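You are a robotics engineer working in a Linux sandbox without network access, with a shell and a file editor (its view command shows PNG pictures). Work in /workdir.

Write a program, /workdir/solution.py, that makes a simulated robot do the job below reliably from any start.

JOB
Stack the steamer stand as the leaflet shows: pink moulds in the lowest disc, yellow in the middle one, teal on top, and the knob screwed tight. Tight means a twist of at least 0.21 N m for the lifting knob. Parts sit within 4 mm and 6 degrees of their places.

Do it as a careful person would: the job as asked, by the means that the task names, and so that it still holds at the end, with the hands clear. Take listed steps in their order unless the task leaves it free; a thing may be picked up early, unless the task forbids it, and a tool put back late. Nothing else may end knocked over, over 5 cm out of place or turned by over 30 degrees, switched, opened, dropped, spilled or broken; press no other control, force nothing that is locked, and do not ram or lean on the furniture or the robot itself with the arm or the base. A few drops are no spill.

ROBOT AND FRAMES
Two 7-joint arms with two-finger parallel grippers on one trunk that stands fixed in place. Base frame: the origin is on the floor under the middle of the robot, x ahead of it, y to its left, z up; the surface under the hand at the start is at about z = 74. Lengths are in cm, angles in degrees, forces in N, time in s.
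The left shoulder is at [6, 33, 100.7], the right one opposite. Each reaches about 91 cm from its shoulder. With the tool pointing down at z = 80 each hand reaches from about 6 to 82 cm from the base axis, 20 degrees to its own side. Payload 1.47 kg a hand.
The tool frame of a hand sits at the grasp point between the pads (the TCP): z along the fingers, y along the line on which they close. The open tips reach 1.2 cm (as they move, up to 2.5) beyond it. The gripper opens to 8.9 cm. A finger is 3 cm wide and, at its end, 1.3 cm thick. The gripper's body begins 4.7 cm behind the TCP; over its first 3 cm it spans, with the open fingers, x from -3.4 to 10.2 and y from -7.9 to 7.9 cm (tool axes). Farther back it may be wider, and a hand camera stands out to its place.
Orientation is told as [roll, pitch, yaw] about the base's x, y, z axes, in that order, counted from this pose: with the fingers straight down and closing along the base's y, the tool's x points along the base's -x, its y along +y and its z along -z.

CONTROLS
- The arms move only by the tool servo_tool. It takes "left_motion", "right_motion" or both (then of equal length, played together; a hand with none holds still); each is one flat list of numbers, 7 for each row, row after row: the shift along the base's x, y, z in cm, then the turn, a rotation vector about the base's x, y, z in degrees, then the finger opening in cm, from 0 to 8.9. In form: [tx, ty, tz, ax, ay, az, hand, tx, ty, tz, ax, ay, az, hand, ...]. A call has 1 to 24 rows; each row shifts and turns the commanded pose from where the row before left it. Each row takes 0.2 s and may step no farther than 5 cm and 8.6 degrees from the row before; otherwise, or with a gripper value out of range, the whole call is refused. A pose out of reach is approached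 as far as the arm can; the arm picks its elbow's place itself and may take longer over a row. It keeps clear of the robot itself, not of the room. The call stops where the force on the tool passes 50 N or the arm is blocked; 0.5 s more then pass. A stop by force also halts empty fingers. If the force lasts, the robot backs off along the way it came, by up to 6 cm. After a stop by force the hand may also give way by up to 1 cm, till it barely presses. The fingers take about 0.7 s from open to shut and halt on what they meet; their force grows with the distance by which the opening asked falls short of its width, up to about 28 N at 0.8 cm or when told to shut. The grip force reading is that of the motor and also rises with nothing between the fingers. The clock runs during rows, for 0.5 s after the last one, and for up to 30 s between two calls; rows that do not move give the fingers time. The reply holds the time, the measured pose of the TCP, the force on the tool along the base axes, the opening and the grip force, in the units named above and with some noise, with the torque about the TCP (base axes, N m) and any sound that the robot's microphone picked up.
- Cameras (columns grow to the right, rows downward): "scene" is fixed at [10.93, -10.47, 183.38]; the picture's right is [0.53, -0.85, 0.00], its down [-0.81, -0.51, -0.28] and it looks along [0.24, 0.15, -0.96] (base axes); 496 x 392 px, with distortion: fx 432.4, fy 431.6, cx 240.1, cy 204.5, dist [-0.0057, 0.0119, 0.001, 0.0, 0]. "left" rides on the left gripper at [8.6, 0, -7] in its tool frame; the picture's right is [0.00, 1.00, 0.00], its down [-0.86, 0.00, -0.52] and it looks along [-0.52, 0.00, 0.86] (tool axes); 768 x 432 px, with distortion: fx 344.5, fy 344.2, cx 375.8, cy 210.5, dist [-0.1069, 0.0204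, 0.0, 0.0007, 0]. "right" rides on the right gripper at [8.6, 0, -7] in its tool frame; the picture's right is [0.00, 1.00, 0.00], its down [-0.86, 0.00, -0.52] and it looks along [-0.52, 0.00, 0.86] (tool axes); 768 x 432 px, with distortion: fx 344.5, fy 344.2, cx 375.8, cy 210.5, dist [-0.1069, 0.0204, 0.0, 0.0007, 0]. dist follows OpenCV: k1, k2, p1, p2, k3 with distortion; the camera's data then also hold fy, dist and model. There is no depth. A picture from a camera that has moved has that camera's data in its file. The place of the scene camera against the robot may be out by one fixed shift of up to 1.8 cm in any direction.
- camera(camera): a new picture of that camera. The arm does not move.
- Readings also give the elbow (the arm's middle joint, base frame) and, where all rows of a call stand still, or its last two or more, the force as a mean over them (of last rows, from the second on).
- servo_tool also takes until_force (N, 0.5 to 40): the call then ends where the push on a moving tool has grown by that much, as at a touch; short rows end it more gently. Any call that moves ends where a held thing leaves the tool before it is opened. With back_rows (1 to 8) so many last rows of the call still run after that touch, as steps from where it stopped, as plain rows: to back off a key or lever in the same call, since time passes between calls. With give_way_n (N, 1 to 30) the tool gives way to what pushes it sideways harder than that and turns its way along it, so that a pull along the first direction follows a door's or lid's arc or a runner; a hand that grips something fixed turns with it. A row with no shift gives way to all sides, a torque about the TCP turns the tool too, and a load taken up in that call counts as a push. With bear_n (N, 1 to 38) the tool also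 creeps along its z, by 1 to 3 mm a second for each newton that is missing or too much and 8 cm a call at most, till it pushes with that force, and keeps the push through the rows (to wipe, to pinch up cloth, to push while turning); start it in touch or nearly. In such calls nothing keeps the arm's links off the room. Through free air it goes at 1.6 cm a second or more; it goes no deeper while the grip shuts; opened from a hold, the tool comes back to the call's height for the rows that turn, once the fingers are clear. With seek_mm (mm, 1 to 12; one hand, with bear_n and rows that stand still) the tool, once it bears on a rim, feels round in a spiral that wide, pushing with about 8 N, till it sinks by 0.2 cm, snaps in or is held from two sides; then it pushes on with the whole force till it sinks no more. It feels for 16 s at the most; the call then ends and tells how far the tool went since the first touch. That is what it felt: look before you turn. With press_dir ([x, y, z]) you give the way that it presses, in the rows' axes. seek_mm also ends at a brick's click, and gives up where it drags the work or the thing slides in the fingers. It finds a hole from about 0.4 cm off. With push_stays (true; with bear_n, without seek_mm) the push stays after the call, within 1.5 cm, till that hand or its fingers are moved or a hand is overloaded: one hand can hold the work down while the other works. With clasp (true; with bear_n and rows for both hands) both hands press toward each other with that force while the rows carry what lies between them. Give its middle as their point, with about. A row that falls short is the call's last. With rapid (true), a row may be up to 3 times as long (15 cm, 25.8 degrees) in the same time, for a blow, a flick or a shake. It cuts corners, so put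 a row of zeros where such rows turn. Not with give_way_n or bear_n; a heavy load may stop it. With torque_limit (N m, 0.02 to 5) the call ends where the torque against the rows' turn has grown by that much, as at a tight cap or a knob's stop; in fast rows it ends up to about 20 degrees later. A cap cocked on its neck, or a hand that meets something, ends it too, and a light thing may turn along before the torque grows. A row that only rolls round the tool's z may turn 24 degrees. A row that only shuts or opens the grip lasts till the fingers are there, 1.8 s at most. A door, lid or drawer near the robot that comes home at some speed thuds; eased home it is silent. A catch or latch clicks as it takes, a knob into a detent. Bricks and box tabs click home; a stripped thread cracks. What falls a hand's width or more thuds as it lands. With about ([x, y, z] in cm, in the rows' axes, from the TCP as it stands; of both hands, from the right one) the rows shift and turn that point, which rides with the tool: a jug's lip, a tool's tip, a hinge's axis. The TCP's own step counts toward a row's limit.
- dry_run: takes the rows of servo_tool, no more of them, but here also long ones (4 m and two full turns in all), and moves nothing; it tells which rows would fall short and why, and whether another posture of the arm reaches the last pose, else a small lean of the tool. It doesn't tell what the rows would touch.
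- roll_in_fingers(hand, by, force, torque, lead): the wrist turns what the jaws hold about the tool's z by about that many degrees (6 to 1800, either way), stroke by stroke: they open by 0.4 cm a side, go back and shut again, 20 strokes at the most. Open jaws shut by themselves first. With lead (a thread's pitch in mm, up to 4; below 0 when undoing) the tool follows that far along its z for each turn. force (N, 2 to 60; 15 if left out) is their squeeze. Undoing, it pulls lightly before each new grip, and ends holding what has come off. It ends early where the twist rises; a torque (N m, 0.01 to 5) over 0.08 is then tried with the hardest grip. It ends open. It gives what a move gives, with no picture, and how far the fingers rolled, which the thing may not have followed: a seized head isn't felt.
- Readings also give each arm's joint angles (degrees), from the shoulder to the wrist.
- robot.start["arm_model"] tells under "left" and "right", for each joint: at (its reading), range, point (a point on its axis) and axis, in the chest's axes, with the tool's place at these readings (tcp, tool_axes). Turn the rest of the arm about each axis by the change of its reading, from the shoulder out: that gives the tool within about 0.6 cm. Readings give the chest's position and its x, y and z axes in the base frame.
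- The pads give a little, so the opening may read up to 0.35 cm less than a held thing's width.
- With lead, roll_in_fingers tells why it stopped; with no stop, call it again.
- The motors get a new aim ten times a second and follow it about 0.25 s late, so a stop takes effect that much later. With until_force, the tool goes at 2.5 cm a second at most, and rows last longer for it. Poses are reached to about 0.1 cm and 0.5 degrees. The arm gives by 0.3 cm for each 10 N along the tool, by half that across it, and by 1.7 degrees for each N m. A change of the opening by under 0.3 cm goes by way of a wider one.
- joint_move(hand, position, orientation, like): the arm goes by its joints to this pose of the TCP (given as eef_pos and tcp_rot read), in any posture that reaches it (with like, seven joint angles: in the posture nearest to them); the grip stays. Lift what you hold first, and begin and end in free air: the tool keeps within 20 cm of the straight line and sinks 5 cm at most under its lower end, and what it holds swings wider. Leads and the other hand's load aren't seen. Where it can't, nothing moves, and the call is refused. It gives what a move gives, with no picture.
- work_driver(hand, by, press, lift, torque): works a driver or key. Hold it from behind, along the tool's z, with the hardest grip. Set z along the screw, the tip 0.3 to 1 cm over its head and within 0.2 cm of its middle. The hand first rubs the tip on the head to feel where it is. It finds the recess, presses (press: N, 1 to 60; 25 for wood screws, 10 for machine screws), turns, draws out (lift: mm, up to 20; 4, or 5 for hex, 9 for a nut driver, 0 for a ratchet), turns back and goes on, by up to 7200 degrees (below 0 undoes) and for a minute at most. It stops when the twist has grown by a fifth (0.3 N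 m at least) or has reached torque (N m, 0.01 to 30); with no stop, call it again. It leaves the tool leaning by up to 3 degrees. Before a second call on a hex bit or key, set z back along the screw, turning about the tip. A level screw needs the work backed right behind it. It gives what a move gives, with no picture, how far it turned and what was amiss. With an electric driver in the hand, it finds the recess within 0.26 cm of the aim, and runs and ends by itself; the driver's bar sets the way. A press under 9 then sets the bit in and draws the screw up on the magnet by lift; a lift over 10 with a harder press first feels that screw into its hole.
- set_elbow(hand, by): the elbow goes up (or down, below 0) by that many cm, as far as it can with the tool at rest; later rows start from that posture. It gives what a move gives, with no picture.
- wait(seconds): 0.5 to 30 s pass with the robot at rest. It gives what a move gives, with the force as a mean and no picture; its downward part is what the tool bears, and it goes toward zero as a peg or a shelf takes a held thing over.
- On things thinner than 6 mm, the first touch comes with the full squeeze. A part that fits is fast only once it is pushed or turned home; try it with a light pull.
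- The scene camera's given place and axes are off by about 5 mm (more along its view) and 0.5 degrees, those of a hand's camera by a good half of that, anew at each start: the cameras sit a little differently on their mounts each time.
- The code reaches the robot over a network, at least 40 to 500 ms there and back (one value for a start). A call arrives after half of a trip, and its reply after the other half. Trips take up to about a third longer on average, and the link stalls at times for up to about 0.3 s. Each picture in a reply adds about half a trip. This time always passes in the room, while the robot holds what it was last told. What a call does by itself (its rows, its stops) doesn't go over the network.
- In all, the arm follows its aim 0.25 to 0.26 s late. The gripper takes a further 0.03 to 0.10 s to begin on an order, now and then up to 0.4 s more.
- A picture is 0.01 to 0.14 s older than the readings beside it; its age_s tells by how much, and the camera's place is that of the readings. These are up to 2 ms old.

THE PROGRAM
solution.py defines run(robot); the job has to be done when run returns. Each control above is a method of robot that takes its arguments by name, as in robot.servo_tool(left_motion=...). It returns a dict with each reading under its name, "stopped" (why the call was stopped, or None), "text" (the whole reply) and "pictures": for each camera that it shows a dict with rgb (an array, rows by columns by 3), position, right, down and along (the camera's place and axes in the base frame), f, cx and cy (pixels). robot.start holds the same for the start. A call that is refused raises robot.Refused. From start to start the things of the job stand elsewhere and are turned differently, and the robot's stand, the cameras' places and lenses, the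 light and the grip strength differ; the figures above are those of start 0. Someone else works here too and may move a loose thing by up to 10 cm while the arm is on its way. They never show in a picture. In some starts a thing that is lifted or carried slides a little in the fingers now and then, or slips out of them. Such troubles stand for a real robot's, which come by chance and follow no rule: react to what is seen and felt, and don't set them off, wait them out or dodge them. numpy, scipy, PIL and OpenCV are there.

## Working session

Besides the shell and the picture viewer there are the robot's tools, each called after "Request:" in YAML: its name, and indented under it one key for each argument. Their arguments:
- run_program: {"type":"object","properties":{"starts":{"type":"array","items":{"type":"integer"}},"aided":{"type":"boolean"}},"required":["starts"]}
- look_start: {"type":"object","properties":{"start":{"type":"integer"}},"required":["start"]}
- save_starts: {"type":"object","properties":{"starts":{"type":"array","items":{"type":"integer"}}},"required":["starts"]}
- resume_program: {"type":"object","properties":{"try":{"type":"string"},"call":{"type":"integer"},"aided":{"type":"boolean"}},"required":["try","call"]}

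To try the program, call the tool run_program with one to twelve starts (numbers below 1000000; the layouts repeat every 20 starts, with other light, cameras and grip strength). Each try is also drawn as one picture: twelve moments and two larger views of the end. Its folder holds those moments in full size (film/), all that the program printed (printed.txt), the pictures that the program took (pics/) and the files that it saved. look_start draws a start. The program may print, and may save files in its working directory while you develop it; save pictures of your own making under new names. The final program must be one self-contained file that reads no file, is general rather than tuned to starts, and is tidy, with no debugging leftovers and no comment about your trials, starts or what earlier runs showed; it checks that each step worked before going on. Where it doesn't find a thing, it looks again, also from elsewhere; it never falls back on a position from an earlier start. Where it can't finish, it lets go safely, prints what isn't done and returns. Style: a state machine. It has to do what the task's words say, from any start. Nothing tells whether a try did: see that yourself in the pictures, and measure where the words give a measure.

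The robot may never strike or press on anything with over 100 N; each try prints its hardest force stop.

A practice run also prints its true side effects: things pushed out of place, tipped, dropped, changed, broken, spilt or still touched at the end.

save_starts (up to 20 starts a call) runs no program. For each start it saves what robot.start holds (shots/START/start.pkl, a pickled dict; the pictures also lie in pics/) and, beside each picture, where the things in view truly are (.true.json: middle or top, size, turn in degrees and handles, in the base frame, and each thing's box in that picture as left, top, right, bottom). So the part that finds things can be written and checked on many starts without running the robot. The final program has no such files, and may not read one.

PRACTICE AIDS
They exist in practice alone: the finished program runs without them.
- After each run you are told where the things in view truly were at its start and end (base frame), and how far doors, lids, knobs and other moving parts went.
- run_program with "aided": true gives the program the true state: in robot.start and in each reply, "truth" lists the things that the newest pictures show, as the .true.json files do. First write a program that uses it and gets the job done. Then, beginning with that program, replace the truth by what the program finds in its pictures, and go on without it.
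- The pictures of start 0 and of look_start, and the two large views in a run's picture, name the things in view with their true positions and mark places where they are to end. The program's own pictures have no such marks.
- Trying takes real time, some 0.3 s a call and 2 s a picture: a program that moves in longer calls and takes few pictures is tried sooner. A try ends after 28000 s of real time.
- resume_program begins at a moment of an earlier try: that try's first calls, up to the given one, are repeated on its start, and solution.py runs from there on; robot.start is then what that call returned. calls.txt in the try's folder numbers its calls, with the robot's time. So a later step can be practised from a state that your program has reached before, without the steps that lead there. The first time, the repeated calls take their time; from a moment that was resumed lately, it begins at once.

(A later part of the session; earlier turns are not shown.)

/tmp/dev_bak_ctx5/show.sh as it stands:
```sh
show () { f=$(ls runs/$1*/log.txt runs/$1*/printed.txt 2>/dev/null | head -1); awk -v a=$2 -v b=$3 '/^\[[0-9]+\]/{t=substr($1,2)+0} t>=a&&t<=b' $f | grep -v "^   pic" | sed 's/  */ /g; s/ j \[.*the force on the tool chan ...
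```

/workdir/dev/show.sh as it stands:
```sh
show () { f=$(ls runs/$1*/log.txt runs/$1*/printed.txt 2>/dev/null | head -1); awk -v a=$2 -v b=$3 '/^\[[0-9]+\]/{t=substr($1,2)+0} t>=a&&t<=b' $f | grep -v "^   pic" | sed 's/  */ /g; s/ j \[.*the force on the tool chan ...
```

Request:
run_program:
  starts: [53,54,55,56,57,58,59,61]

```text
start 53: the program ran to its end; ended at 1144 s after 505 calls; force stops 0; side effects: none; picture: runs/026_start53/film.png
truly, at the start (base frame, cm): steamer stand middle [42.1, 0.6, 81.0], turned 8.0 degrees; pink cake mould middle [33.3, 40.1, 76.0], turned -90.0 degrees; pink cake mould middle [41.5, 31.5, 76.0], turned -90.0 degrees; pink cake mould middle [33.3, -38.1, 76.0], turned -90.0 degrees; pink cake mould middle [41.5, -20.9, 76.0], turned -90.0 degrees; spacer sleeve middle [39.9, 50.3, 75.5], turned -141.0 degrees; steamer disc middle [54.0, 28.7, 75.2], turned -90.0 degrees; yellow cake mould middle [33.3, 22.9, 76.0], turned -90.0 degrees; yellow cake mould middle [41.5, 40.1, 76.0], turned -90.0 degrees; yellow cake mould middle [33.3, -29.5, 76.0], turned -90.0 degrees; yellow cake mould middle [41.5, -38.1, 76.0], turned -90.0 degrees; spacer sleeve middle [42.0, -12.6, 75.5], turned 24.0 degrees; steamer disc middle [54.0, -26.7, 75.2], turned -90.0 degrees; teal cake mould middle [33.3, 31.5, 76.0], turned -90.0 degrees; teal cake mould middle [41.5, 22.9, 76.0], turned -90.0 degrees; teal cake mould middle [33.3, -20.9, 76.0], turned -90.0 degrees
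truly, at the end (base frame, cm): steamer stand middle [42.1, 0.6, 81.0], turned 8.0 degrees; pink cake mould middle [39.0, -3.6, 76.7], turned -172.0 degrees; pink cake mould middle [45.1, 4.8, 76.7], turned -81.0 degrees; steamer disc middle [42.1, 0.7, 86.0], turned -81.0 degrees; yellow cake mould middle [47.2, 1.5, 81.3], turned -127.0 degrees; yellow cake mould middle [42.9, -4.4, 81.3], turned -97.0 degrees; yellow cake mould middle [37.1, 0.0, 81.3], turned -126.0 degrees; yellow cake mould middle [41.2, 5.8, 81.3], turned -82.0 degrees; steamer disc middle [42.0, 0.7, 81.4], turned -126.0 degrees; teal cake mould middle [38.1, 3.6, 85.9], turned -96.0 degrees; teal cake mould middle [46.3, -2.3, 85.9], turned -96.0 degrees; teal cake mould middle [39.1, -3.3, 85.9], turned -96.0 degrees; teal cake mould middle [45.1, 4.9, 85.9], turned -94.0 degrees; lifting knob middle [42.1, 0.6, 88.4], turned 14.0 degrees; sleeve tray middle [46.0, 31.5, 74.6], turned -90.0 degrees; knob tray middle [46.0, -29.5, 74.6], turned -90.0 degrees

start 54: the program ran to its end; ended at 1064 s after 482 calls; force stops 0; side effects: none; picture: runs/026_start54/film.png
truly, at the start (base frame, cm): steamer stand middle [41.7, 3.8, 81.0], turned 109.0 degrees; pink cake mould middle [33.3, 45.1, 76.0], turned -90.0 degrees; pink cake mould middle [41.5, 36.5, 76.0], turned -90.0 degrees; pink cake mould middle [31.6, -32.7, 76.0], turned -144.0 degrees; pink cake mould middle [41.5, -15.9, 76.0], turned -90.0 degrees; spacer sleeve middle [40.2, 56.7, 75.5], turned -37.0 degrees; steamer disc middle [54.0, 33.7, 75.2], turned -90.0 degrees; yellow cake mould middle [33.3, 27.9, 76.0], turned -90.0 degrees; yellow cake mould middle [41.5, 45.1, 76.0], turned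 -90.0 degrees; yellow cake mould middle [33.3, -24.5, 76.0], turned -90.0 degrees; yellow cake mould middle [49.4, -40.5, 75.6], turned -106.0 degrees; spacer sleeve middle [35.0, -43.9, 75.5], turned -125.0 degrees; steamer disc middle [54.0, -21.7, 75.2], turned -90.0 degrees; teal cake mould middle [33.3, 36.5, 76.0], turned -90.0 degrees; teal cake mould middle [53.5, 18.6, 75.6], turned -3.0 degrees; teal cake mould middle [34.3, -16.9, 76.0], turned 179.0 degrees
truly, at the end (base frame, cm): steamer stand middle [41.7, 3.8, 81.0], turned 109.0 degrees; pink cake mould middle [46.4, 1.5, 76.7], turned -71.0 degrees; pink cake mould middle [39.4, -0.7, 76.7], turned -161.0 degrees; pink cake mould middle [37.1, 6.1, 76.7], turned -76.0 degrees; pink cake mould middle [43.9, 8.4, 76.7], turned -72.0 degrees; steamer disc middle [41.7, 3.8, 86.0], turned -72.0 degrees; yellow cake mould middle [43.4, -1.1, 81.3], turned -87.0 degrees; yellow cake mould middle [46.7, 5.4, 81.3], turned -87.0 degrees; yellow cake mould middle [36.9, 2.1, 81.3], turned -117.0 degrees; yellow cake mould middle [40.1, 8.7, 81.3], turned -88.0 degrees; steamer disc middle [41.7, 3.8, 81.4], turned -116.0 degrees; teal cake mould middle [37.3, 6.0, 85.9], turned -87.0 degrees; teal cake mould middle [46.4, 1.4, 85.9], turned 0.0 degrees; teal cake mould middle [39.5, -0.8, 85.9], turned -134.0 degrees; teal cake mould middle [44.1, 8.3, 85.9], turned -103.0 degrees; lifting knob middle [41.7, 3.8, 88.4], turned -126.0 degrees

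start 55: the program ran to its end; ended at 1173 s after 489 calls; force stops 0; side effects: none; picture: runs/026_start55/film.png
truly, at the start (base frame, cm): steamer stand middle [44.6, -10.5, 81.0], turned -76.0 degrees; pink cake mould middle [41.0, 38.4, 75.6], turned -117.0 degrees; pink cake mould middle [46.5, 21.5, 76.0], turned -90.0 degrees; pink cake mould middle [35.8, -45.0, 76.0], turned 22.0 degrees; pink cake mould middle [45.9, -28.9, 76.0], turned -92.0 degrees; spacer sleeve middle [61.8, 33.1, 75.9], turned -146.0 degrees; steamer disc middle [59.0, 18.7, 75.2], turned -90.0 degrees; yellow cake mould middle [38.3, 12.9, 76.0], turned -90.0 degrees; yellow cake mould middle [46.5, 30.1, 76.0], turned -90.0 degrees; yellow cake mould middle [35.8, -36.3, 76.0], turned 82.0 degrees; yellow cake mould middle [51.0, -56.9, 75.6], turned 174.0 degrees; spacer sleeve middle [36.2, -59.3, 75.5], turned 18.0 degrees; steamer disc middle [58.2, -35.2, 75.2], turned -92.0 degrees; teal cake mould middle [38.3, 21.5, 76.0], turned -90.0 degrees; teal cake mould middle [52.7, 3.8, 75.6], turned -89.0 degrees; teal cake mould middle [36.9, -26.8, 76.0], turned -51.0 degrees
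truly, at the end (base frame, cm): steamer stand middle [44.6, -10.6, 81.0], turned -76.0 degrees; pink cake mould middle [41.8, -15.0, 76.7], turned -148.0 degrees; pink cake mould middle [49.0, -13.3, 76.7], turned -62.0 degrees; steamer disc middle [44.6, -10.6, 81.4], turned -122.0 degrees; yellow cake mould middle [39.6, -11.8, 81.3], turned -136.0 degrees; yellow cake mould middle [45.7, -15.7, 81.3], turned -92.0 degrees; yellow cake mould middle [43.4, -5.5, 81.3], turned 94.0 degrees; yellow cake mould middle [49.7, -9.5, 81.3], turned 174.0 degrees; steamer disc middle [44.6, -10.6, 86.0], turned -78.0 degrees; teal cake mould middle [48.9, -13.4, 85.9], turned -93.0 degrees; teal cake mould middle [40.4, -7.9, 85.9], turned -92.0 degrees; teal cake mould middle [47.5, -6.2, 85.9], turned 20.0 degrees; teal cake mould middle [41.9, -14.7, 85.9], turned -95.0 degrees; knob tray middle [50.1, -37.7, 74.6], turned -92.0 degrees; sleeve tray middle [51.0, 21.5, 74.6], turned -90.0 degrees

start 56: the program crashed; ended at 976 s after 438 calls; force stops 0; side effects: none; picture: runs/026_start56/film.png
truly, at the start (base frame, cm): steamer stand middle [60.8, 3.1, 81.0], turned 66.0 degrees; pink cake mould middle [55.5, 54.3, 75.6], turned 153.0 degrees; pink cake mould middle [51.5, 36.5, 76.0], turned -90.0 degrees; pink cake mould middle [43.3, -33.1, 76.0], turned -90.0 degrees; pink cake mould middle [51.5, -15.9, 76.0], turned -90.0 degrees; spacer sleeve middle [37.2, 45.3, 75.5], turned -160.0 degrees; steamer disc middle [64.0, 33.7, 75.2], turned -90.0 degrees; yellow cake mould middle [43.3, 27.9, 76.0], turned -90.0 degrees; yellow cake mould middle [51.5, 45.1, 76.0], turned -90.0 degrees; yellow cake mould middle [43.3, -24.5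, 76.0], turned -90.0 degrees; yellow cake mould middle [56.0, -35.6, 76.0], turned 135.0 degrees; spacer sleeve middle [41.5, -2.3, 75.5], turned 154.0 degrees; steamer disc middle [64.0, -21.7, 75.2], turned -90.0 degrees; teal cake mould middle [43.3, 36.5, 76.0], turned -90.0 degrees; teal cake mould middle [52.9, 19.2, 75.6], turned 57.0 degrees; teal cake mould middle [41.9, -16.3, 76.0], turned 124.0 degrees
truly, at the end (base frame, cm): steamer stand middle [60.8, 3.2, 81.0], turned 66.0 degrees; pink cake mould middle [55.9, 1.3, 76.7], turned 68.0 degrees; pink cake mould middle [65.6, 5.1, 76.7], turned -114.0 degrees; pink cake mould middle [62.6, -1.5, 76.7], turned -84.0 degrees; pink cake mould middle [58.9, 8.0, 76.7], turned -99.0 degrees; spacer sleeve middle [60.8, 3.2, 79.1], turned -174.0 degrees; steamer disc middle [60.8, 3.2, 81.4], turned -68.0 degrees; yellow cake mould middle [62.8, 8.1, 81.3], turned -83.0 degrees; yellow cake mould middle [65.6, 1.4, 81.3], turned -76.0 degrees; yellow cake mould middle [56.1, 5.2, 81.3], turned -68.0 degrees; yellow cake mould middle [58.9, -1.5, 81.3], turned 142.0 degrees; spacer sleeve middle [60.9, 3.2, 83.7], turned 153.0 degrees; steamer disc middle [60.8, 3.2, 86.0], turned -113.0 degrees; teal cake mould middle [59.0, 7.9, 85.9], turned -83.0 degrees; teal cake mould middle [65.6, 5.2, 85.9], turned 64.0 degrees; teal cake mould middle [56.2, 1.4, 85.9], turned 129.0 degrees
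Traceback (most recent call last):
  File "solution.py", line 1901, in run
    _run(R())
    ~~~~^^^^^
  File "solution.py", line 1802, in run
    Job(robot).run()
    ~~~~~~~~~~~~~~^^
  File "solution.py", line 1261, in run
    state = getattr(self, state.name.lower())()
  File "solution.py", line 1820, in g
    r = f(self)
  File "solution.py", line 1505, in approach
    self.note_parts(arm.look())
    ~~~~~~~~~~~~~~~^^^^^^^^^^^^
  File "solution.py", line 1308, in note_parts
    self.merge(self.fallen_parts(view, kind, blockers, upright, known))
               ~~~~~~~~~~~~~~~~~^^^^^^^^^^^^^^^^^^^^^^^^^^^^^^^^^^^^^^
  File "solution.py", line 1289, in fallen_parts
    found += find_fallen(view, kind, floor, blockers, lambda place: unexplained(place, floor >= plate), places)
             ~~~~~~~~~~~^^^^^^^^^^^^^^^^^^^^^^^^^^^^^^^^^^^^^^^^^^^^^^^^^^^^^^^^^^^^^^^^^^^^^^^^^^^^^^^^^^^^^^^
  File "solution.py", line 614, in find_fallen
    middles = filter(unexplained, [place for place in known if abs(place[2] - z) < 1] + likely_middles(view, kind, z))
                                                                                        ~~~~~~~~~~~~~~^^^^^^^^^^^^^^^
  File "solution.py", line 569, in likely_middles
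    votes = circle_votes(view, grid, HUB_R + 0.1, z) if kind == "sleeve" else blob_votes(view, grid, kind, z)
                                                                              ~~~~~~~~~~^^^^^^^^^^^^^^^^^^^^^
  File "solution.py", line 559, in blob_votes
    colours, shown = sample(view.rgb, pixels).astype(np.float32), view.shows_room(pixels).astype(np.float32)
                     ~~~~~~^^^^^^^^^^^^^^^^^^
  File "solution.py", line 172, in sample
    found = cv2.remap(image, flat[..., 0], flat[..., 1], mode, borderMode=cv2.BORDER_REPLICATE)
cv2.error: OpenCV(4.12.0) /io/opencv/modules/imgproc/src/imgwarp.cpp:1703: error: (-215:Assertion failed) !_map1.empty() in function 'remap'

start 57: the program crashed; ended at 999 s after 483 calls; force stops 0; side effects: none; picture: runs/026_start57/film.png
truly, at the start (base frame, cm): steamer stand middle [54.4, -4.5, 81.0], turned 179.0 degrees; pink cake mould middle [36.5, 45.0, 75.6], turned 40.0 degrees; pink cake mould middle [46.5, 26.5, 76.0], turned -90.0 degrees; pink cake mould middle [34.1, -42.9, 76.0], turned -74.0 degrees; pink cake mould middle [44.3, -25.6, 76.0], turned -90.0 degrees; spacer sleeve middle [32.1, 26.5, 75.5], turned 138.0 degrees; steamer disc middle [59.0, 23.7, 75.2], turned -90.0 degrees; yellow cake mould middle [38.3, 17.9, 76.0], turned -90.0 degrees; yellow cake mould middle [46.5, 35.1, 76.0], turned -90.0 degrees; yellow cake mould middle [36.1, -34.2, 76.0], turned -90.0 degrees; yellow cake mould middle [44.3, -42.8, 76.0], turned -90.0 degrees; spacer sleeve middle [69.2, -53.4, 75.5], turned -96.0 degrees; steamer disc middle [56.8, -31.5, 75.2], turned -90.0 degrees; teal cake mould middle [38.3, 26.5, 76.0], turned -90.0 degrees; teal cake mould middle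 [46.5, 17.9, 76.0], turned -90.0 degrees; teal cake mould middle [37.1, -22.7, 76.0], turned -162.0 degrees
truly, at the end (base frame, cm): steamer stand middle [54.4, -4.5, 81.0], turned 179.0 degrees; pink cake mould middle [50.6, -8.0, 76.7], turned -21.0 degrees; pink cake mould middle [58.1, -0.9, 76.7], turned -90.0 degrees; pink cake mould middle [58.0, -8.3, 76.7], turned -62.0 degrees; pink cake mould middle [51.0, -0.8, 76.7], turned -78.0 degrees; spacer sleeve middle [54.4, -4.5, 83.7], turned 136.0 degrees; steamer disc middle [54.4, -4.5, 86.0], turned -93.0 degrees; yellow cake mould middle [49.4, -4.4, 81.3], turned -47.0 degrees; yellow cake mould middle [54.2, -9.7, 81.3], turned -91.0 degrees; yellow cake mould middle [59.5, -4.7, 81.3], turned -92.0 degrees; yellow cake mould middle [54.6, 0.6, 81.3], turned -77.0 degrees; spacer sleeve middle [54.4, -4.5, 79.1], turned -99.0 degrees; steamer disc middle [54.4, -4.5, 81.4], turned -46.0 degrees; teal cake mould middle [51.1, -0.8, 85.9], turned -91.0 degrees; teal cake mould middle [57.9, -8.3, 85.9], turned -92.0 degrees; teal cake mould middle [58.1, -0.9, 85.9], turned -163.0 degrees
Traceback (most recent call last):
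  File "solution.py", line 1901, in run
    _run(R())
    ~~~~^^^^^
  File "solution.py", line 1802, in run
    Job(robot).run()
    ~~~~~~~~~~~~~~^^
  File "solution.py", line 1261, in run
    state = getattr(self, state.name.lower())()
  File "solution.py", line 1820, in g
    r = f(self)
  File "solution.py", line 1505, in approach
    self.note_parts(arm.look())
    ~~~~~~~~~~~~~~~^^^^^^^^^^^^
  File "solution.py", line 1308, in note_parts
    self.merge(self.fallen_parts(view, kind, blockers, upright, known))
               ~~~~~~~~~~~~~~~~~^^^^^^^^^^^^^^^^^^^^^^^^^^^^^^^^^^^^^^
  File "solution.py", line 1289, in fallen_parts
    found += find_fallen(view, kind, floor, blockers, lambda place: unexplained(place, floor >= plate), places)
             ~~~~~~~~~~~^^^^^^^^^^^^^^^^^^^^^^^^^^^^^^^^^^^^^^^^^^^^^^^^^^^^^^^^^^^^^^^^^^^^^^^^^^^^^^^^^^^^^^^
  File "solution.py", line 614, in find_fallen
    middles = filter(unexplained, [place for place in known if abs(place[2] - z) < 1] + likely_middles(view, kind, z))
                                                                                        ~~~~~~~~~~~~~~^^^^^^^^^^^^^^^
  File "solution.py", line 569, in likely_middles
    votes = circle_votes(view, grid, HUB_R + 0.1, z) if kind == "sleeve" else blob_votes(view, grid, kind, z)
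                                                                              ~~~~~~~~~~^^^^^^^^^^^^^^^^^^^^^
  File "solution.py", line 559, in blob_votes
    colours, shown = sample(view.rgb, pixels).astype(np.float32), view.shows_room(pixels).astype(np.float32)
                     ~~~~~~^^^^^^^^^^^^^^^^^^
  File "solution.py", line 172, in sample
    found = cv2.remap(image, flat[..., 0], flat[..., 1], mode, borderMode=cv2.BORDER_REPLICATE)
cv2.error: OpenCV(4.12.0) /io/opencv/modules/imgproc/src/imgwarp.cpp:1703: error: (-215:Assertion failed) !_map1.empty() in function 'remap'

start 58: the program crashed; ended at 611 s after 285 calls; force stops 0; side effects: none; picture: runs/026_start58/film.png
truly, at the start (base frame, cm): steamer stand middle [49.0, 11.7, 81.0], turned 144.0 degrees; pink cake mould middle [55.3, 59.4, 75.6], turned -44.0 degrees; pink cake mould middle [51.5, 41.5, 76.0], turned -90.0 degrees; pink cake mould middle [42.1, -27.0, 76.0], turned -88.0 degrees; pink cake mould middle [49.8, -9.6, 76.0], turned -88.0 degrees; spacer sleeve middle [63.2, 50.6, 75.9], turned -170.0 degrees; steamer disc middle [64.0, 38.7, 75.2], turned -90.0 degrees; yellow cake mould middle [43.3, 32.9, 76.0], turned -90.0 degrees; yellow cake mould middle [51.5, 50.1, 76.0], turned -90.0 degrees; yellow cake mould middle [41.9, -18.4, 76.0], turned -88.0 degrees; yellow cake mould middle [50.6, -28.9, 76.0], turned 1.0 degrees; spacer sleeve middle [44.9, -37.7, 75.5], turned 10.0 degrees; steamer disc middle [62.5, -15.0, 75.2], turned -88.0 degrees; teal cake mould middle [41.9, 41.4, 76.0], turned -179.0 degrees; teal cake mould middle [51.5, 32.9, 76.0], turned -90.0 degrees; teal cake mould middle [41.6, -9.8, 76.0], turned -88.0 degrees
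truly, at the end (base frame, cm): steamer stand middle [49.0, 11.7, 81.0], turned 144.0 degrees; pink cake mould middle [54.1, 12.6, 76.7], turned -50.0 degrees; pink cake mould middle [48.2, 16.9, 76.7], turned -81.0 degrees; pink cake mould middle [49.8, 6.6, 76.7], turned -125.0 degrees; pink cake mould middle [43.9, 10.9, 76.7], turned -35.0 degrees; spacer sleeve middle [49.0, 11.8, 79.1], turned -165.0 degrees; steamer disc middle [49.0, 11.8, 81.4], turned -81.0 degrees; yellow cake mould middle [36.8, 19.7, 75.6], turned 39.0 degrees; yellow cake mould middle [52.0, 16.0, 81.3], turned -96.0 degrees; yellow cake mould middle [44.9, 14.8, 81.3], turned -49.0 degrees; yellow cake mould middle [46.0, 7.6, 81.3], turned -5.0 degrees; spacer sleeve middle [44.9, -37.7, 75.5], turned 10.0 degrees; steamer disc middle [62.5, -15.0, 75.2], turned -88.0 degrees; teal cake mould middle [41.9, 41.4, 76.0], turned -179.0 degrees; teal cake mould middle [51.5, 32.9, 76.0], turned -90.0 degrees; teal cake mould middle [41.6, -9.8, 76.0], turned -88.0 degrees
Traceback (most recent call last):
  File "solution.py", line 1901, in run
    _run(R())
    ~~~~^^^^^
  File "solution.py", line 1802, in run
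    Job(robot).run()
    ~~~~~~~~~~~~~~^^
  File "solution.py", line 1261, in run
    state = getattr(self, state.name.lower())()
  File "solution.py", line 1820, in g
    r = f(self)
  File "solution.py", line 1505, in approach
    self.note_parts(arm.look())
    ~~~~~~~~~~~~~~~^^^^^^^^^^^^
  File "solution.py", line 1308, in note_parts
    self.merge(self.fallen_parts(view, kind, blockers, upright, known))
               ~~~~~~~~~~~~~~~~~^^^^^^^^^^^^^^^^^^^^^^^^^^^^^^^^^^^^^^
  File "solution.py", line 1289, in fallen_parts
    found += find_fallen(view, kind, floor, blockers, lambda place: unexplained(place, floor >= plate), places)
             ~~~~~~~~~~~^^^^^^^^^^^^^^^^^^^^^^^^^^^^^^^^^^^^^^^^^^^^^^^^^^^^^^^^^^^^^^^^^^^^^^^^^^^^^^^^^^^^^^^
  File "solution.py", line 614, in find_fallen
    middles = filter(unexplained, [place for place in known if abs(place[2] - z) < 1] + likely_middles(view, kind, z))
                                                                                        ~~~~~~~~~~~~~~^^^^^^^^^^^^^^^
  File "solution.py", line 569, in likely_middles
    votes = circle_votes(view, grid, HUB_R + 0.1, z) if kind == "sleeve" else blob_votes(view, grid, kind, z)
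                                                                              ~~~~~~~~~~^^^^^^^^^^^^^^^^^^^^^
  File "solution.py", line 559, in blob_votes
    colours, shown = sample(view.rgb, pixels).astype(np.float32), view.shows_room(pixels).astype(np.float32)
                     ~~~~~~^^^^^^^^^^^^^^^^^^
  File "solution.py", line 172, in sample
    found = cv2.remap(image, flat[..., 0], flat[..., 1], mode, borderMode=cv2.BORDER_REPLICATE)
cv2.error: OpenCV(4.12.0) /io/opencv/modules/imgproc/src/imgwarp.cpp:1703: error: (-215:Assertion failed) !_map1.empty() in function 'remap'

start 59: the program ran to its end; ended at 1072 s after 499 calls; force stops 0; side effects: none; picture: runs/026_start59/film.png
truly, at the start (base frame, cm): steamer stand middle [56.8, -9.5, 81.0], turned 97.0 degrees; pink cake mould middle [40.5, 38.3, 75.6], turned -159.0 degrees; pink cake mould middle [51.5, 21.5, 76.0], turned -90.0 degrees; pink cake mould middle [43.3, -48.1, 76.0], turned -90.0 degrees; pink cake mould middle [51.5, -30.9, 76.0], turned -90.0 degrees; spacer sleeve middle [54.7, 40.4, 75.5], turned 50.0 degrees; steamer disc middle [64.0, 18.7, 75.2], turned -90.0 degrees; yellow cake mould middle [43.3, 12.9, 76.0], turned -90.0 degrees; yellow cake mould middle [51.5, 30.1, 76.0], turned -90.0 degrees; yellow cake mould middle [43.3, -39.5, 76.0], turned -90.0 degrees; yellow cake mould middle [51.5, -48.1, 76.0], turned -90.0 degrees; spacer sleeve middle [55.4, -59.7, 75.5], turned -159.0 degrees; steamer disc middle [64.0, -36.7, 75.2], turned -90.0 degrees; teal cake mould middle [43.3, 21.5, 76.0], turned -90.0 degrees; teal cake mould middle [54.0, 5.3, 75.6], turned -115.0 degrees; teal cake mould middle [41.4, -28.2, 76.0], turned 60.0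 degrees
truly, at the end (base frame, cm): steamer stand middle [56.8, -9.5, 81.0], turned 97.0 degrees; pink cake mould middle [53.6, -13.7, 76.7], turned 162.0 degrees; pink cake mould middle [60.0, -5.4, 76.7], turned -83.0 degrees; pink cake mould middle [52.7, -6.3, 76.7], turned -52.0 degrees; steamer disc middle [56.9, -9.6, 86.0], turned -82.0 degrees; yellow cake mould middle [56.1, -4.5, 81.3], turned -83.0 degrees; yellow cake mould middle [51.8, -10.0, 81.3], turned -98.0 degrees; yellow cake mould middle [61.9, -9.0, 81.3], turned -97.0 degrees; yellow cake mould middle [57.4, -14.7, 81.3], turned -83.0 degrees; steamer disc middle [56.8, -9.5, 81.4], turned -128.0 degrees; teal cake mould middle [52.8, -6.7, 85.9], turned -97.0 degrees; teal cake mould middle [61.0, -12.6, 85.9], turned -77.0 degrees; teal cake mould middle [59.8, -5.5, 85.9], turned 54.0 degrees; teal cake mould middle [53.9, -13.6, 85.9], turned -96.0 degrees; lifting knob middle [56.8, -9.5, 88.4], turned -116.0 degrees; knob tray middle [56.0, -39.5, 74.6], turned -90.0 degrees

start 61: the program ran to its end; ended at 1224 s after 530 calls; force stops 0; side effects: none; picture: runs/026_start61/film.png
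truly, at the start (base frame, cm): steamer stand middle [54.2, 4.2, 81.0], turned 103.0 degrees; pink cake mould middle [42.6, 44.9, 76.0], turned -90.0 degrees; pink cake mould middle [50.8, 36.3, 76.0], turned -90.0 degrees; pink cake mould middle [46.2, -34.2, 76.0], turned 30.0 degrees; pink cake mould middle [51.5, -15.9, 76.0], turned -90.0 degrees; spacer sleeve middle [68.7, 47.7, 75.9], turned -172.0 degrees; steamer disc middle [63.3, 33.5, 75.2], turned -90.0 degrees; yellow cake mould middle [40.9, 26.2, 76.0], turned 71.0 degrees; yellow cake mould middle [50.8, 44.9, 76.0], turned -90.0 degrees; yellow cake mould middle [43.3, -24.5, 76.0], turned -90.0 degrees; yellow cake mould middle [59.3, -35.0, 76.0], turned 88.0 degrees; spacer sleeve middle [40.5, -42.6, 75.5], turned -23.0 degrees; steamer disc middle [64.0, -21.7, 75.2], turned -90.0 degrees; teal cake mould middle [42.6, 36.3, 76.0], turned -90.0 degrees; teal cake mould middle [69.0, 14.8, 75.6], turned 9.0 degrees; teal cake mould middle [43.3, -15.9, 76.0], turned -90.0 degrees
truly, at the end (base frame, cm): steamer stand middle [54.2, 4.2, 81.0], turned 103.0 degrees; pink cake mould middle [58.6, 1.4, 76.7], turned 28.0 degrees; pink cake mould middle [49.8, 6.8, 76.7], turned -61.0 degrees; steamer disc middle [54.2, 4.2, 81.4], turned -123.0 degrees; yellow cake mould middle [55.3, -1.0, 81.3], turned 66.0 degrees; yellow cake mould middle [59.4, 5.2, 81.3], turned -93.0 degrees; yellow cake mould middle [49.3, 3.1, 81.3], turned -123.0 degrees; yellow cake mould middle [53.1, 9.2, 81.3], turned 99.0 degrees; steamer disc middle [54.2, 4.2, 86.0], turned -78.0 degrees; teal cake mould middle [58.6, 1.3, 85.9], turned -94.0 degrees; teal cake mould middle [50.1, 6.9, 85.9], turned 50.0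 degrees; teal cake mould middle [57.0, 8.4, 85.9], turned -93.0 degrees; teal cake mould middle [51.5, 0.0, 85.9], turned -92.0 degrees; lifting knob middle [54.2, 4.2, 88.4], turned 105.0 degrees; sleeve tray middle [55.3, 36.3, 74.6], turned -90.0 degrees; knob tray middle [56.0, -24.5, 74.6], turned -90.0 degrees
```

```bash
cd /workdir; N=16 python3 dev/dig.py 026 | cut -c1-200
```

```text
== 026_start53 placed 16 t 1140 heldq 0.50 stackq 0.58 misturn 0.5 elbow 3
   120 AIM pink slid [-0.09  0.04 -0.78] 0.0 q0.5
   494 GRASP yellow  ! left [ 33.27 22.85 81.89 0. 0.1 224.9 ] -> [ 33.37 22.79 82.12 0.12 0. 225.12] F [ 0.1 0.3 -0.2] o 4.47 j [ 27. -19. -7. 164. -4. 35. 68.] stopped in row 6 (left hand): the held
   508 LOST
   508 The yellow part has slipped out; looking for it.
   699 seek disc  [-0.08, 0.02, -1.05] | 
   798 GRASP teal  ! right [ 41.38 -29.54 81.95 0.1 0. -119.9 ] -> [ 41.54 -29.53 81.99 -0.16 0.28 -119.8 ] F [ 1.3 -0.5 0. ] o 4.53 j [ 55. -10. -51. 151. -13. 35. -45.] stopped in row 6 (right hand)
   813 LOST
   813 The teal part has slipped out; looking for it.
   863 GRASP teal  ! right [ 33.33 -20.83 81.92 -0.2 -0.1 -120. ] -> [ 33.28 -20.87 81.94 -0.08 -0.08 -119.88] F [-0.2 0.1 -0.2] o 4.52 j [ 57. -20. -36. 162. -20. 37. -22.] stopped in row 6 (right ha
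   878 LOST
   878 The teal part has slipped out; looking for it.
   roll [42.09, 0.59, 91.22] 1060.0
   roll [42.07, 0.62, 90.95] 890.0
   roll [42.09, 0.64, 90.92] 234.0 the twist at the wrist rose to the torque asked for
== 026_start54 placed 16 t 1060 heldq 0.48 stackq 0.56 misturn 0.8 elbow 2
   158 AIM pink slid [ 0.18 -0.13  0.82] 0.0 q0.55
   158 SEAT pink slid [ 0.03 -0.   -0.03] 0.0 q0.52
   332 CARRY disc  ! right [ 53.65 -21.07 93.86 0.1 0.1 -135.8 ] -> [ 47.16 -12.26 93.9 -0. 0. -161.22] F [-1. 1.5 -0.1] o 2.44 j [ 40. 6. -27. 115. 3. 59. -33.] stopped in row 9 (right hand): the hel
   332 CARRY  travel failed right [ 53.65 -21.07 93.86 0.1 0.1 -135.8 ] [ 47.16 -12.26 93.9 -0. 0. -161.22]
   334 LOST
   334 The disc part has slipped out; looking for it.
   341 No good grip on the disc part; trying again.
   354 The disc part is not as it was seen; looking for it again.
   397 seek disc  [-0.2, -0.1, -1.46] | s
   397 seek disc  [-0.12, -0.15, -5.61] |
   446 AIM yellow slid [-0.    0.02 -0.45] -0.0 q0.87
   572 AIM yellow slid [-0.04  0.06  1.16] -3.7 q0.84
   632 seek sleeve  [-0.19, 0.13, -4.15] | 
   ...
   roll [41.73, 3.77, 91.2] 1090.0
   roll [41.72, 3.73, 91.02] 900.0
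   roll [41.77, 3.76, 91.01] 184.0 the twist at the wrist rose to the torque asked for
== 026_start55 placed 16 t 1169 heldq 0.60 stackq 0.50 misturn 1.9 elbow 3
   296 GRASP sleeve  ! left [ 62.03 33.17 79.72 -0.1 0.2 134.9 ] -> [ 61.64 32.95 78.51 0.12 -0.24 135.12] F [ 0.9 0.8 -0.8] o 4.77 j [ 37. 38. -43. 105. 34. 50. -67.] stopped in row 4 (left hand): th
   296 No good grip on the sleeve part; trying again.
   309 The sleeve part is not as it was seen; looking for it again.
   609 SEAT yellow stack False [ 44.53 -10.64] [58.3  12.89] q 0.50 sh 0.55 dz -0.00 tilt 0.2
   609 The yellow part is not over its hole; lifting it and trying again.
   618 SEAT yellow stack True [ 44.57 -10.65] [58.3  13.02] q 0.54 sh 0.53 dz 0.02 tilt 0.3
   749 seek disc  [-0.16, -0.03, -1.09] |
   roll [44.58, -10.58, 91.18] 1050.0
   roll [44.58, -10.61, 90.89] 900.0
   roll [44.59, -10.55, 90.79] 234.0 the twist at the wrist rose to the torque asked for
== 026_start56 placed 15 t 952 heldq 0.57 stackq 0.58 misturn 1.4 elbow 3
   121 SEAT pink slid [ 0.01 -0.01 -0.55] 0.0 q0.64
   223 CARRY  unwind left [ 168. -34. -120. 94. -42. 68. -100.] -> [ 33. 9. -1. 102. -9. 63. -123.] [ 53.91 6.63 100.43 -0.1 -10.2 21.5 ] 5 s
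   416 seek disc  [-0.13, -0.25, -4.91] |
   599 CARRY yellow  ! left [ 64.83 3.84 98.76 -0.1 0.5 156.7 ] -> [ 65.53 1.34 98.9 0.2 0.3 157.06] F [-0.3 -0.6 -0.4] o 5.22 j [175. -65. -92. 52. -69. 103. 26.] left hand out of reach, approached a
   599 CARRY  travel failed left [ 64.83 3.84 98.76 -0.1 0.5 156.7 ] [ 65.53 1.34 93.9 0.2 0.3 157.06]
   599 CARRY  unwind left [175. -65. -92. 52. -69. 103. 26.] -> [ 32. 9. -5. 101. 1. 70. 5.] [ 52.02 8.41 100.01 0.1 0.3 157. ] 7 s
   679 seek sleeve  [-0.26, -0.08, -3.51] |
   696 APPROACH  unwind right [ 145. -33. -131. 110. -33. 41. 1.] -> [ 17. 9. -6. 102. 5. 59. -21.] [ 60.81 -21.27 100.35 0.2 9.8 -149.9 ] 6 s
   753 seek disc  [0.02, -0.09, -1.11] | 
   766 The teal part is not as it was seen; looking for it again.
   796 CARRY teal  ! right [ 55.91 -17.16 93.89 0. -0.1 -163.2 ] -> [ 56.08 1.44 93.9 0.4 0.2 -158.49] F [-0.6 3. -0.1] o 4.5 j [ 24. 12. -7. 107. 2. 61. -0.] heard: thud | stopped in row 10 (right ha
   796 CARRY  travel failed right [ 55.91 -17.16 93.89 0. -0.1 -163.2 ] [ 56.08 1.44 93.9 0.4 0.2 -158.49]
   798 LOST
   ...
   918 AIM teal slid [ 0.03  0.06 -0.38] -0.0 q0.75
   938 left teal [ 56.9  -14.05  77.32] lean 40 cost 42.4 c42
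   952 right teal [ 56.42 -13.9   77.47] lean -30 cost 42 c42
== 026_start57 placed 16 t 982 heldq 0.50 stackq 0.54 misturn 1.7 elbow 3
   203 CARRY  unwind left [ 174. -50. -118. 71. -33. 81. 92.] -> [ 29. 8. 4. 101. 10. 73. 74.] [ 46.58 1.75 100.38 0.4 -10. 223. ] 5 s
   260 AIM pink slid [-0.01  0.01 -0.16] -3.1 q0.69
   326 FEEL_WAY sleeve slid [-0.1  -0.01  0.07] -0.0 q0.54
   392 seek disc  [-0.11, 0.32, -5.67] | 
   637 seek sleeve  [-0.13, 0.17, -4.1] | s
   637 FEEL_WAY sleeve slid [ 0.09 -0.02 -0.06] -0.0 q0.5
   727 AIM teal slid [-0.25 -0.16  0.05] 3.2 q0.7
   727 SEAT teal slid [ 0.14 -0.03 -0.05] -3.3 q0.75
   868 CHECK teal stack True [54.44 -4.52] [ 43.39 178.65  41.64] q 0.54 sh 0.78 dz -0.15 tilt 1.0
   868 right knob [ 82.59 -38.31  74.1 ] lean 20 cost 3.6 c4
   902 AIM knob slid [-0.39  0.02  0.01] 7.8 q0.64
   902 SET_DOWN
   902 SET_DOWN knob slid [-0.09  0.03 -0.11] 3.8 q0.65
   ...
   956 SET_DOWN
   973 The knob part is not as it was seen; looking for it again.
   982 right knob [ 52.29 -33.3   75.98] lean -30 cost 4. c4
== 026_start58 placed 9 t 590 heldq 0.60 stackq 0.64 misturn 0.6 elbow 3
   115 CARRY  unwind left [ 148. -38. -110. 95. -29. 79. 51.] -> [15. 9. 9. 99. 4. 81. 32.] [ 49.64 12.01 100.43 -0.1 -9.9 188.9 ] 5 s
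   144 APPROACH  unwind right [ 160. -21. -124. 123. -37. 49. -76.] -> [ 30. 9. -0. 102. -10. 68. -102.] [ 54.23 -10.34 100.39 0. -10.1 -44.8 ] 6 s
   463 No good grip on the yellow part; trying again.
   586 CARRY yellow  ! left [ 46.17 25.64 98.8 0.3 -0.5 147.4 ] -> [ 53.17 8.72 93.9 -0. -0.1 143.85] F [-1.4 -2.4 -1.5] o 4.52 j [ 19. -12. -8. 126. -2. 66. -21.] heard: thud | stopped in row 12 (lef
   586 CARRY  travel failed left [ 46.17 25.64 98.8 0.3 -0.5 147.4 ] [ 53.17 8.72 93.9 -0. -0.1 143.85]
   589 LOST
   589 The yellow part has slipped out; looking for it.
   590 right yellow [36.91 19.64 77.35] lean -30 cost 42. c43
== 026_start59 placed 16 t 1067 heldq 0.60 stackq 0.59 misturn 1.3 elbow 3
   194 CARRY pink  ! left [ 59.65 -4.3 94.01 0.3 -10.1 233. ] -> [ 60.04 -5.28 93.9 0.1 -10.1 233.32] F [-0.4 0. -0.2] o 5.09 j [175. -70. -91. 61. -63. 95. 112.] left hand out of reach, approached as
   194 CARRY  travel failed left [ 59.65 -4.3 94.01 0.3 -10.1 233. ] [ 60.04 -5.28 93.9 0.1 -10.1 233.32]
   194 CARRY  unwind left [175. -70. -91. 61. -63. 95. 112.] -> [ 33. 9. 3. 101. 10. 71. 86.] [ 45.85 -0.58 100.42 0. -10. 233.5 ] 7 s
   250 AIM pink slid [-0.41  0.01  0.33] 0.0 q0.67
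   279 No good grip on the sleeve part; trying again.
   294 The sleeve part is not as it was seen; looking for it again.
   511 CARRY  unwind right [ 147. -31. -116. 100. -29. 68. 123.] -> [ 19. 8. 1. 101. -0. 70. 103.] [ 54.91 -15.49 99.99 0.1 0.1 -263. ] 4 s
   705 The teal part did not go into its hole; lifting it and trying again.
   732 left teal [53.91  5.18 73.94] lean 30 cost 2.3 hol c2
   roll [56.79, -9.53, 90.94] 1090.0
   roll [56.78, -9.57, 90.77] 880.0
   roll [56.83, -9.49, 90.71] 208.0 the twist at the wrist rose to the torque asked for
== 026_start61 placed 16 t 1221 heldq 0.58 stackq 0.56 misturn 1.4 elbow 2
   62 The pink part is not as it was seen; looking for it again.
   317 FEEL_WAY sleeve slid [-0.04  0.01 -0.06] 3.0 q0.7
   372 FEEL_WAY disc slid [-0.1  -0.   -0.02] 5.5 q0.82
   412 CARRY  unwind left [ 167. -39. -123. 86. -34. 73. 60.] -> [ 32. 9. -5. 101. 0. 70. 39.] [ 52.17 8.9 100.01 -0.2 0.4 192.1 ] 4 s
   682 seek disc  [-0.13, -0.05, -1.08] |
   849 right knob [ 85.92 -25.86  74.07] lean 40 cost 5.0 c5
   894 AIM knob slid [0.21 0.02 0.23] -4.8 q0.67
   894 SET_DOWN
   894 SET_DOWN knob slid [-0.73  0.   -0.48] 19.2 q0.66
   894 The knob part is not over a free spot; lifting it and trying again.
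   910 SET_DOWN
   956 AIM knob slid [-0.27  0.   -0.98] 32.0 q0.64
   964 AIM knob slid [-1.55  0.   -0.18] 22.1 q0.72
   ...
   roll [54.24, 4.16, 91.16] 1050.0
   roll [54.24, 4.22, 91.06] 940.0
   roll [54.14, 4.17, 91.06] 208.0 the twist at the wrist rose to the torque asked for
```

```bash
cd /workdir; source dev/show.sh; show 026_start57 868 1000 170 | grep -v "^ stack\|^ glide\|PLAN\|RELEASE"; echo; show 026_start61 849 1060 170 | grep -v "^ stack\|^ glide\|PLAN\|RELEASE"
```

```text
[868] CHECK
Placed: teal.
 part teal [50.72 -7.86 84.23] tilt 1.3 q 0.86 misturn -1.7 open 6.78 0.0
[868] TURN_DISC
 errand right knob [ 82.59 -38.31 74.1 ] lean 20 cost 3.6 hole None [ 52.2 -33.85 74.2 ] w -4 cpu 7.4
[868] APPROACH
[882] GRASP
 part knob [ 82.6 -37.97 74.2 ] tilt 0.0 q 0.74 misturn -1.7 open 3.2 27.6
[897] CARRY
 goal [ 51.66 -34.04 78.1 0. 20. -180. ] tilt 0
[902] AIM
 held q 0.64 [-1.21 -0.18 3.86] d [-0.39 0.02 0.01] swing 7.8
 goal [ 51.59 -33.94 78.29 0. 25. -180. ] tilt 4
[902] SET_DOWN
 held q 0.65 [-1.3 -0.15 3.75] d [-0.09 0.03 -0.11] swing 3.8
The knob part is not over a free spot; lifting it and trying again.
 left [-0.23 -0.63 15.61 0. -5.1 45.1 ] F [-0.1 0.9 -0.1] j [ 34. -18. -37. 146. -22. 24. 15.] w -1
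[914] CARRY
 goal [ 51.68 -34.46 78.15 0. 30. -135. ] tilt 4
[917] AIM
 held q 0.66 [-1.3 -0.13 3.76] d [-0.01 0.02 0.01] swing 0.0
 goal [ 51.68 -34.46 78.16 0. 30. -135. ] tilt 3
[917] SET_DOWN
 held q 0.67 [-0.7 -0.12 4. ] d [0.61 0.01 0.24] swing -17.5
The knob part is not over a free spot; lifting it and trying again.
 left [-0.29 -0.26 15.35 0.3 14.7 0.1 ] F [-0.7 1.3 -0.5] j [ 63. -32. -71. 142. -12. 31. -46.] w -47
[928] CARRY
 goal [ 51.89 -34. 78.28 0. 15. -165. ] tilt 2
[931] AIM
 held q 0.64 [-1.31 -0.12 3.84] d [-0.62 0. -0.16] swing 16.5
 goal [ 52.05 -34.64 78.22 0. 30. -105. ] tilt 2
[931] CARRY
 goal [ 52.05 -34.64 78.22 0. 30. -105. ] tilt 2
[939] AIM
 held q 0.69 [-1.95 -0.11 2.99] d [-0.64 0.01 -0.86] swing 25.6
 goal [ 51.9 -35.18 77.55 0. 55. -105. ] tilt 2
[939] SET_DOWN
 held q 0.71 [-1.28 -0.11 3.82] d [0.67 0. 0.83] swing -26.0
The knob part is not over a free spot; lifting it and trying again.
 left [-0.36 -0.65 15.51 0.6 24.8 0.5 ] F [ 0.6 -1. -0.2] j [ 77. -58. -91. 129. -4. 49. -87.] w -78
[952] CARRY
 elbow right [ 13.95 -53.63 120.38] -> [ 15.52 -39.74 128.07] [ 127. -14. -138. 110. 18. 73. -123.]
 goal [ 52.46 -34.62 78.18 0. 30. -75. ] tilt 2
[956] AIM
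 held q 0.73 [-1.9 -0.1 2.95] d [-0.62 0. -0.87] swing 26.2
 goal [ 52.25 -35.22 77.49 0. 55. -90. ] tilt 2
[956] SET_DOWN
 held q 0.69 [-1.92 -0.1 2.96] d [-0.01 0. 0.01] swing 0.0
 ! right [ 52.31 -35.14 78. -0.3 55.3 -90.2 ] -> [ 52.32 -35.15 77.8 -0.32 55.08 -90.24] F [ 0.8 -0.2 0.1] o 3.2 TOUCH
 left [ 0.06 0.08 0.49 -0.3 0.3 -0.2 ] F [ 0.8 -0.2 0.1] j [ 124. -41. -144. 114. 32. 60. -136.] w -92
 errand right knob [ 52.2 -33.85 74.2 ] lean 0 cost 1.6 hole None [54.44 -4.52 86.8 ] w -16 cpu 0.1
[973] APPROACH
The knob part is not as it was seen; looking for it again.
 fallen knob [ 52.24 -34.88 75.9 ] axis [-0.03 -1. -0.05] q0.76
 errand right knob [ 52.29 -33.3 75.98] lean -30 cost 4.4 hole None [ 36.12 -34.21 74.41] w 87 cpu 1.5
 fallen knob [ 52.24 -34.88 75.9 ] axis [-0.03 -1. -0.05] q0.76
[982] APPROACH

[849] CHECK
Placed: teal.
 part teal [50.06 6.81 84.31] tilt 2.0 q 0.80 misturn -0.5 open 6.74 0.0
[849] TURN_DISC
 errand right knob [ 85.92 -25.86 74.07] lean 40 cost 5.0 hole None [40.96 26.24 74.3 ] w -25 cpu 9.4
[849] APPROACH
[867] GRASP
 part knob [ 86.12 -25.99 74.2 ] tilt 0.0 q 0.73 misturn -0.5 open 3.08 21.6
[882] CARRY
 goal [ 39.82 25.58 78.25 0. 40. -150. ] tilt 0
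[894] AIM
 held q 0.67 [-1.32 0.02 4.09] d [0.21 0.02 0.23] swing -4.8
 goal [ 39.85 25.62 78.41 0. 35. -150. ] tilt 0
[894] SET_DOWN
 held q 0.66 [-2.05 0.02 3.61] d [-0.73 0. -0.48] swing 19.2
The knob part is not over a free spot; lifting it and trying again.
 left [ 0.78 0.04 15.75 -0.2 -19.8 14.7 ] F [-0.9 0.4 0.2] j [ 32. 31. 39. 97. -62. 42. 74.] w 30
[907] CARRY
 goal [ 39.26 26.72 78.06 0. 55. -195. ] tilt 0
[910] AIM
 held q 0.72 [-1.9 0.02 3.42] d [ 0.15 -0. -0.19] swing -0.0
 goal [ 39.32 26.71 77.83 0. 55. -195. ] tilt 0
[910] SET_DOWN
 held q 0.61 [-1.98 0.02 3.52] d [-0.08 -0. 0.09] swing 0.0
 ! right [ 39.3 26.87 78.27 -0.1 55.2 -195.3 ] -> [ 39.21 26.6 77.24 0.32 54.84 -194.68] F [ 0.1 -0.3 1.3] o 3.08 TOUCH
 left [ 0.01 0.16 0.32 -0.1 0.2 -0.3 ] F [ 0.1 -0.3 1.3] j [ 65. 63. 20. 66. -77. 80. 126.] w 76
 errand left knob [40.96 26.24 74.3 ] lean 0 cost 2.0 hole None [54.26 4.1 86.8 ] w -19 cpu 0.2
[927] APPROACH
[937] GRASP
 part knob [41.78 26.09 74.42] tilt 0.0 q 0.77 misturn -0.5 open 3.2 27.5
[952] CARRY
[956] AIM
 held q 0.64 [-0.29 -0. 3.05] d [-0.27 0. -0.98] swing 32.0
 goal [ 49.67 45.5 77.23 0. 30. 150. ] tilt 2
[956] CARRY
 goal [ 49.67 45.5 77.23 0. 30. 150. ] tilt 2
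[964] AIM
 held q 0.72 [-1.84 -0. 2.87] d [-1.55 0. -0.18] swing 22.1
 goal [ 49.73 45.47 77.58 0. 55. 150. ] tilt 1
[964] SET_DOWN
 held q 0.65 [-0.04 -0.01 3.7 ] d [ 1.8 -0.01 0.83] swing -43.9
The knob part is not over a free spot; lifting it and trying again.
 left [-0.21 0.54 15.9 0. 44.6 0. ] F [ 0.4 -0.6 0.2] j [ 50. -55. -84. 151. -16. 13. -57.] w -46
[976] CARRY
 goal [ 50.51 45.36 78.06 0. 10. 120. ] tilt 0
[979] AIM
 held q 0.68 [-0.14 -0.02 3.96] d [-0.1 -0.01 0.26] swing -9.6
 goal [ 50.86 44.72 78.38 0. 0. 120. ] tilt 1
[979] SET_DOWN
 held q 0.78 [-0.21 -0.01 4.04] d [-0.06 0.02 0.08] swing 0.0
 ! left [ 51.12 44.77 78.45 0.2 0. 120.4 ] -> [ 50.62 44.51 77.89 0. 0.48 120.12] F [-0.1 0.2 -0.8] o 3.2 TOUCH
 left [ 0.21 0.1 -0.01 0.2 0. 0.4 ] F [-0.1 0.2 -0.8] j [ 105. -34. -119. 126. -44. 45. -43.] w -74
 errand left knob [50.83 44.85 74.41] lean 0 cost 1.7 hole None [54.27 4.13 86.8 ] w -15 cpu 0.1
[998] APPROACH
[1004] GRASP
 part knob [51.09 44.8 74.48] tilt 0.0 q 0.79 misturn -0.6 open 3.19 28.0
[1018] CARRY
[1023] AIM
 held q 0.70 [ 0. -0.03 3.92] d [-0.03 -0.04 -0.07] swing 0.0
[1023] THREAD
 held q 0.69 [-0.01 -0.03 3.93] d [-0.01 0. 0.01] swing 0.0
 ! left [ 54.29 4.14 91.83 -0.1 0. 179.9 ] -> [ 54.43 4.06 91.04 0.2 0.04 180.2 ] F [-0.9 1.4 0.4] o 3.19 TOUCH
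 bear (4.0,) [-0.01 -0.02 -0.02 -0.1 0. 0.1 ] []
 left [-0.02 0.04 1.08 -0.2 -0. 0. ] F [-1.5 1.3 3. ] j [ 77. 32. -56. 98. 28. 66. 12.] w 31
[1039] FEEL_WAY
 held q 0.67 [ 0.02 -0.02 3.86] d [ 0.03 0.01 -0.08] swing 4.4
 bear (5.0, 0) [-0.02 0.02 -0.37 0. -0.1 -0.1 ] []
 held q 0.67 [-0.04 -0.02 4.01] d [-0.06 0.01 0.16] swing -5.0
 left [-0.04 0.06 0.71 -0.2 -0.1 -0.1 ] F [-1.4 3.2 5.1] j [ 76. 32. -56. 98. 28. 66. 12.] w 31
[1047] CHECK
 part knob [54.28 4.05 87.48] tilt 0.5 q 0.76 misturn -0.5 open 4.56 0.0
[1047] SCREW
 roll time: 1121.7 | left_eef_pos: [54.24, 4.16, 91.16] | left_tcp_rot: [0.9, 0.1, -1.1] | left_force: [-0.3, 0.2, -0.2] | left_mean force: [0.04, -0.06, 0.05] | left_wri
 roll time: 1182.8 | left_eef_pos: [54.24, 4.22, 91.06] | left_tcp_rot: [0.3, 0.4, -42.0] | left_force: [0.1, -0.1, 0.5] | left_mean force: [-0.1, -0.06, 0.22] | left_wri
 roll time: 1217.1 | left_eef_pos: [54.14, 4.17, 91.06] | left_tcp_rot: [-0.4, -0.2, 151.1] | left_force: [-0.2, 0.0, 0.1] | left_mean force: [0.2, 0.08, 0.35] | left_wri
```

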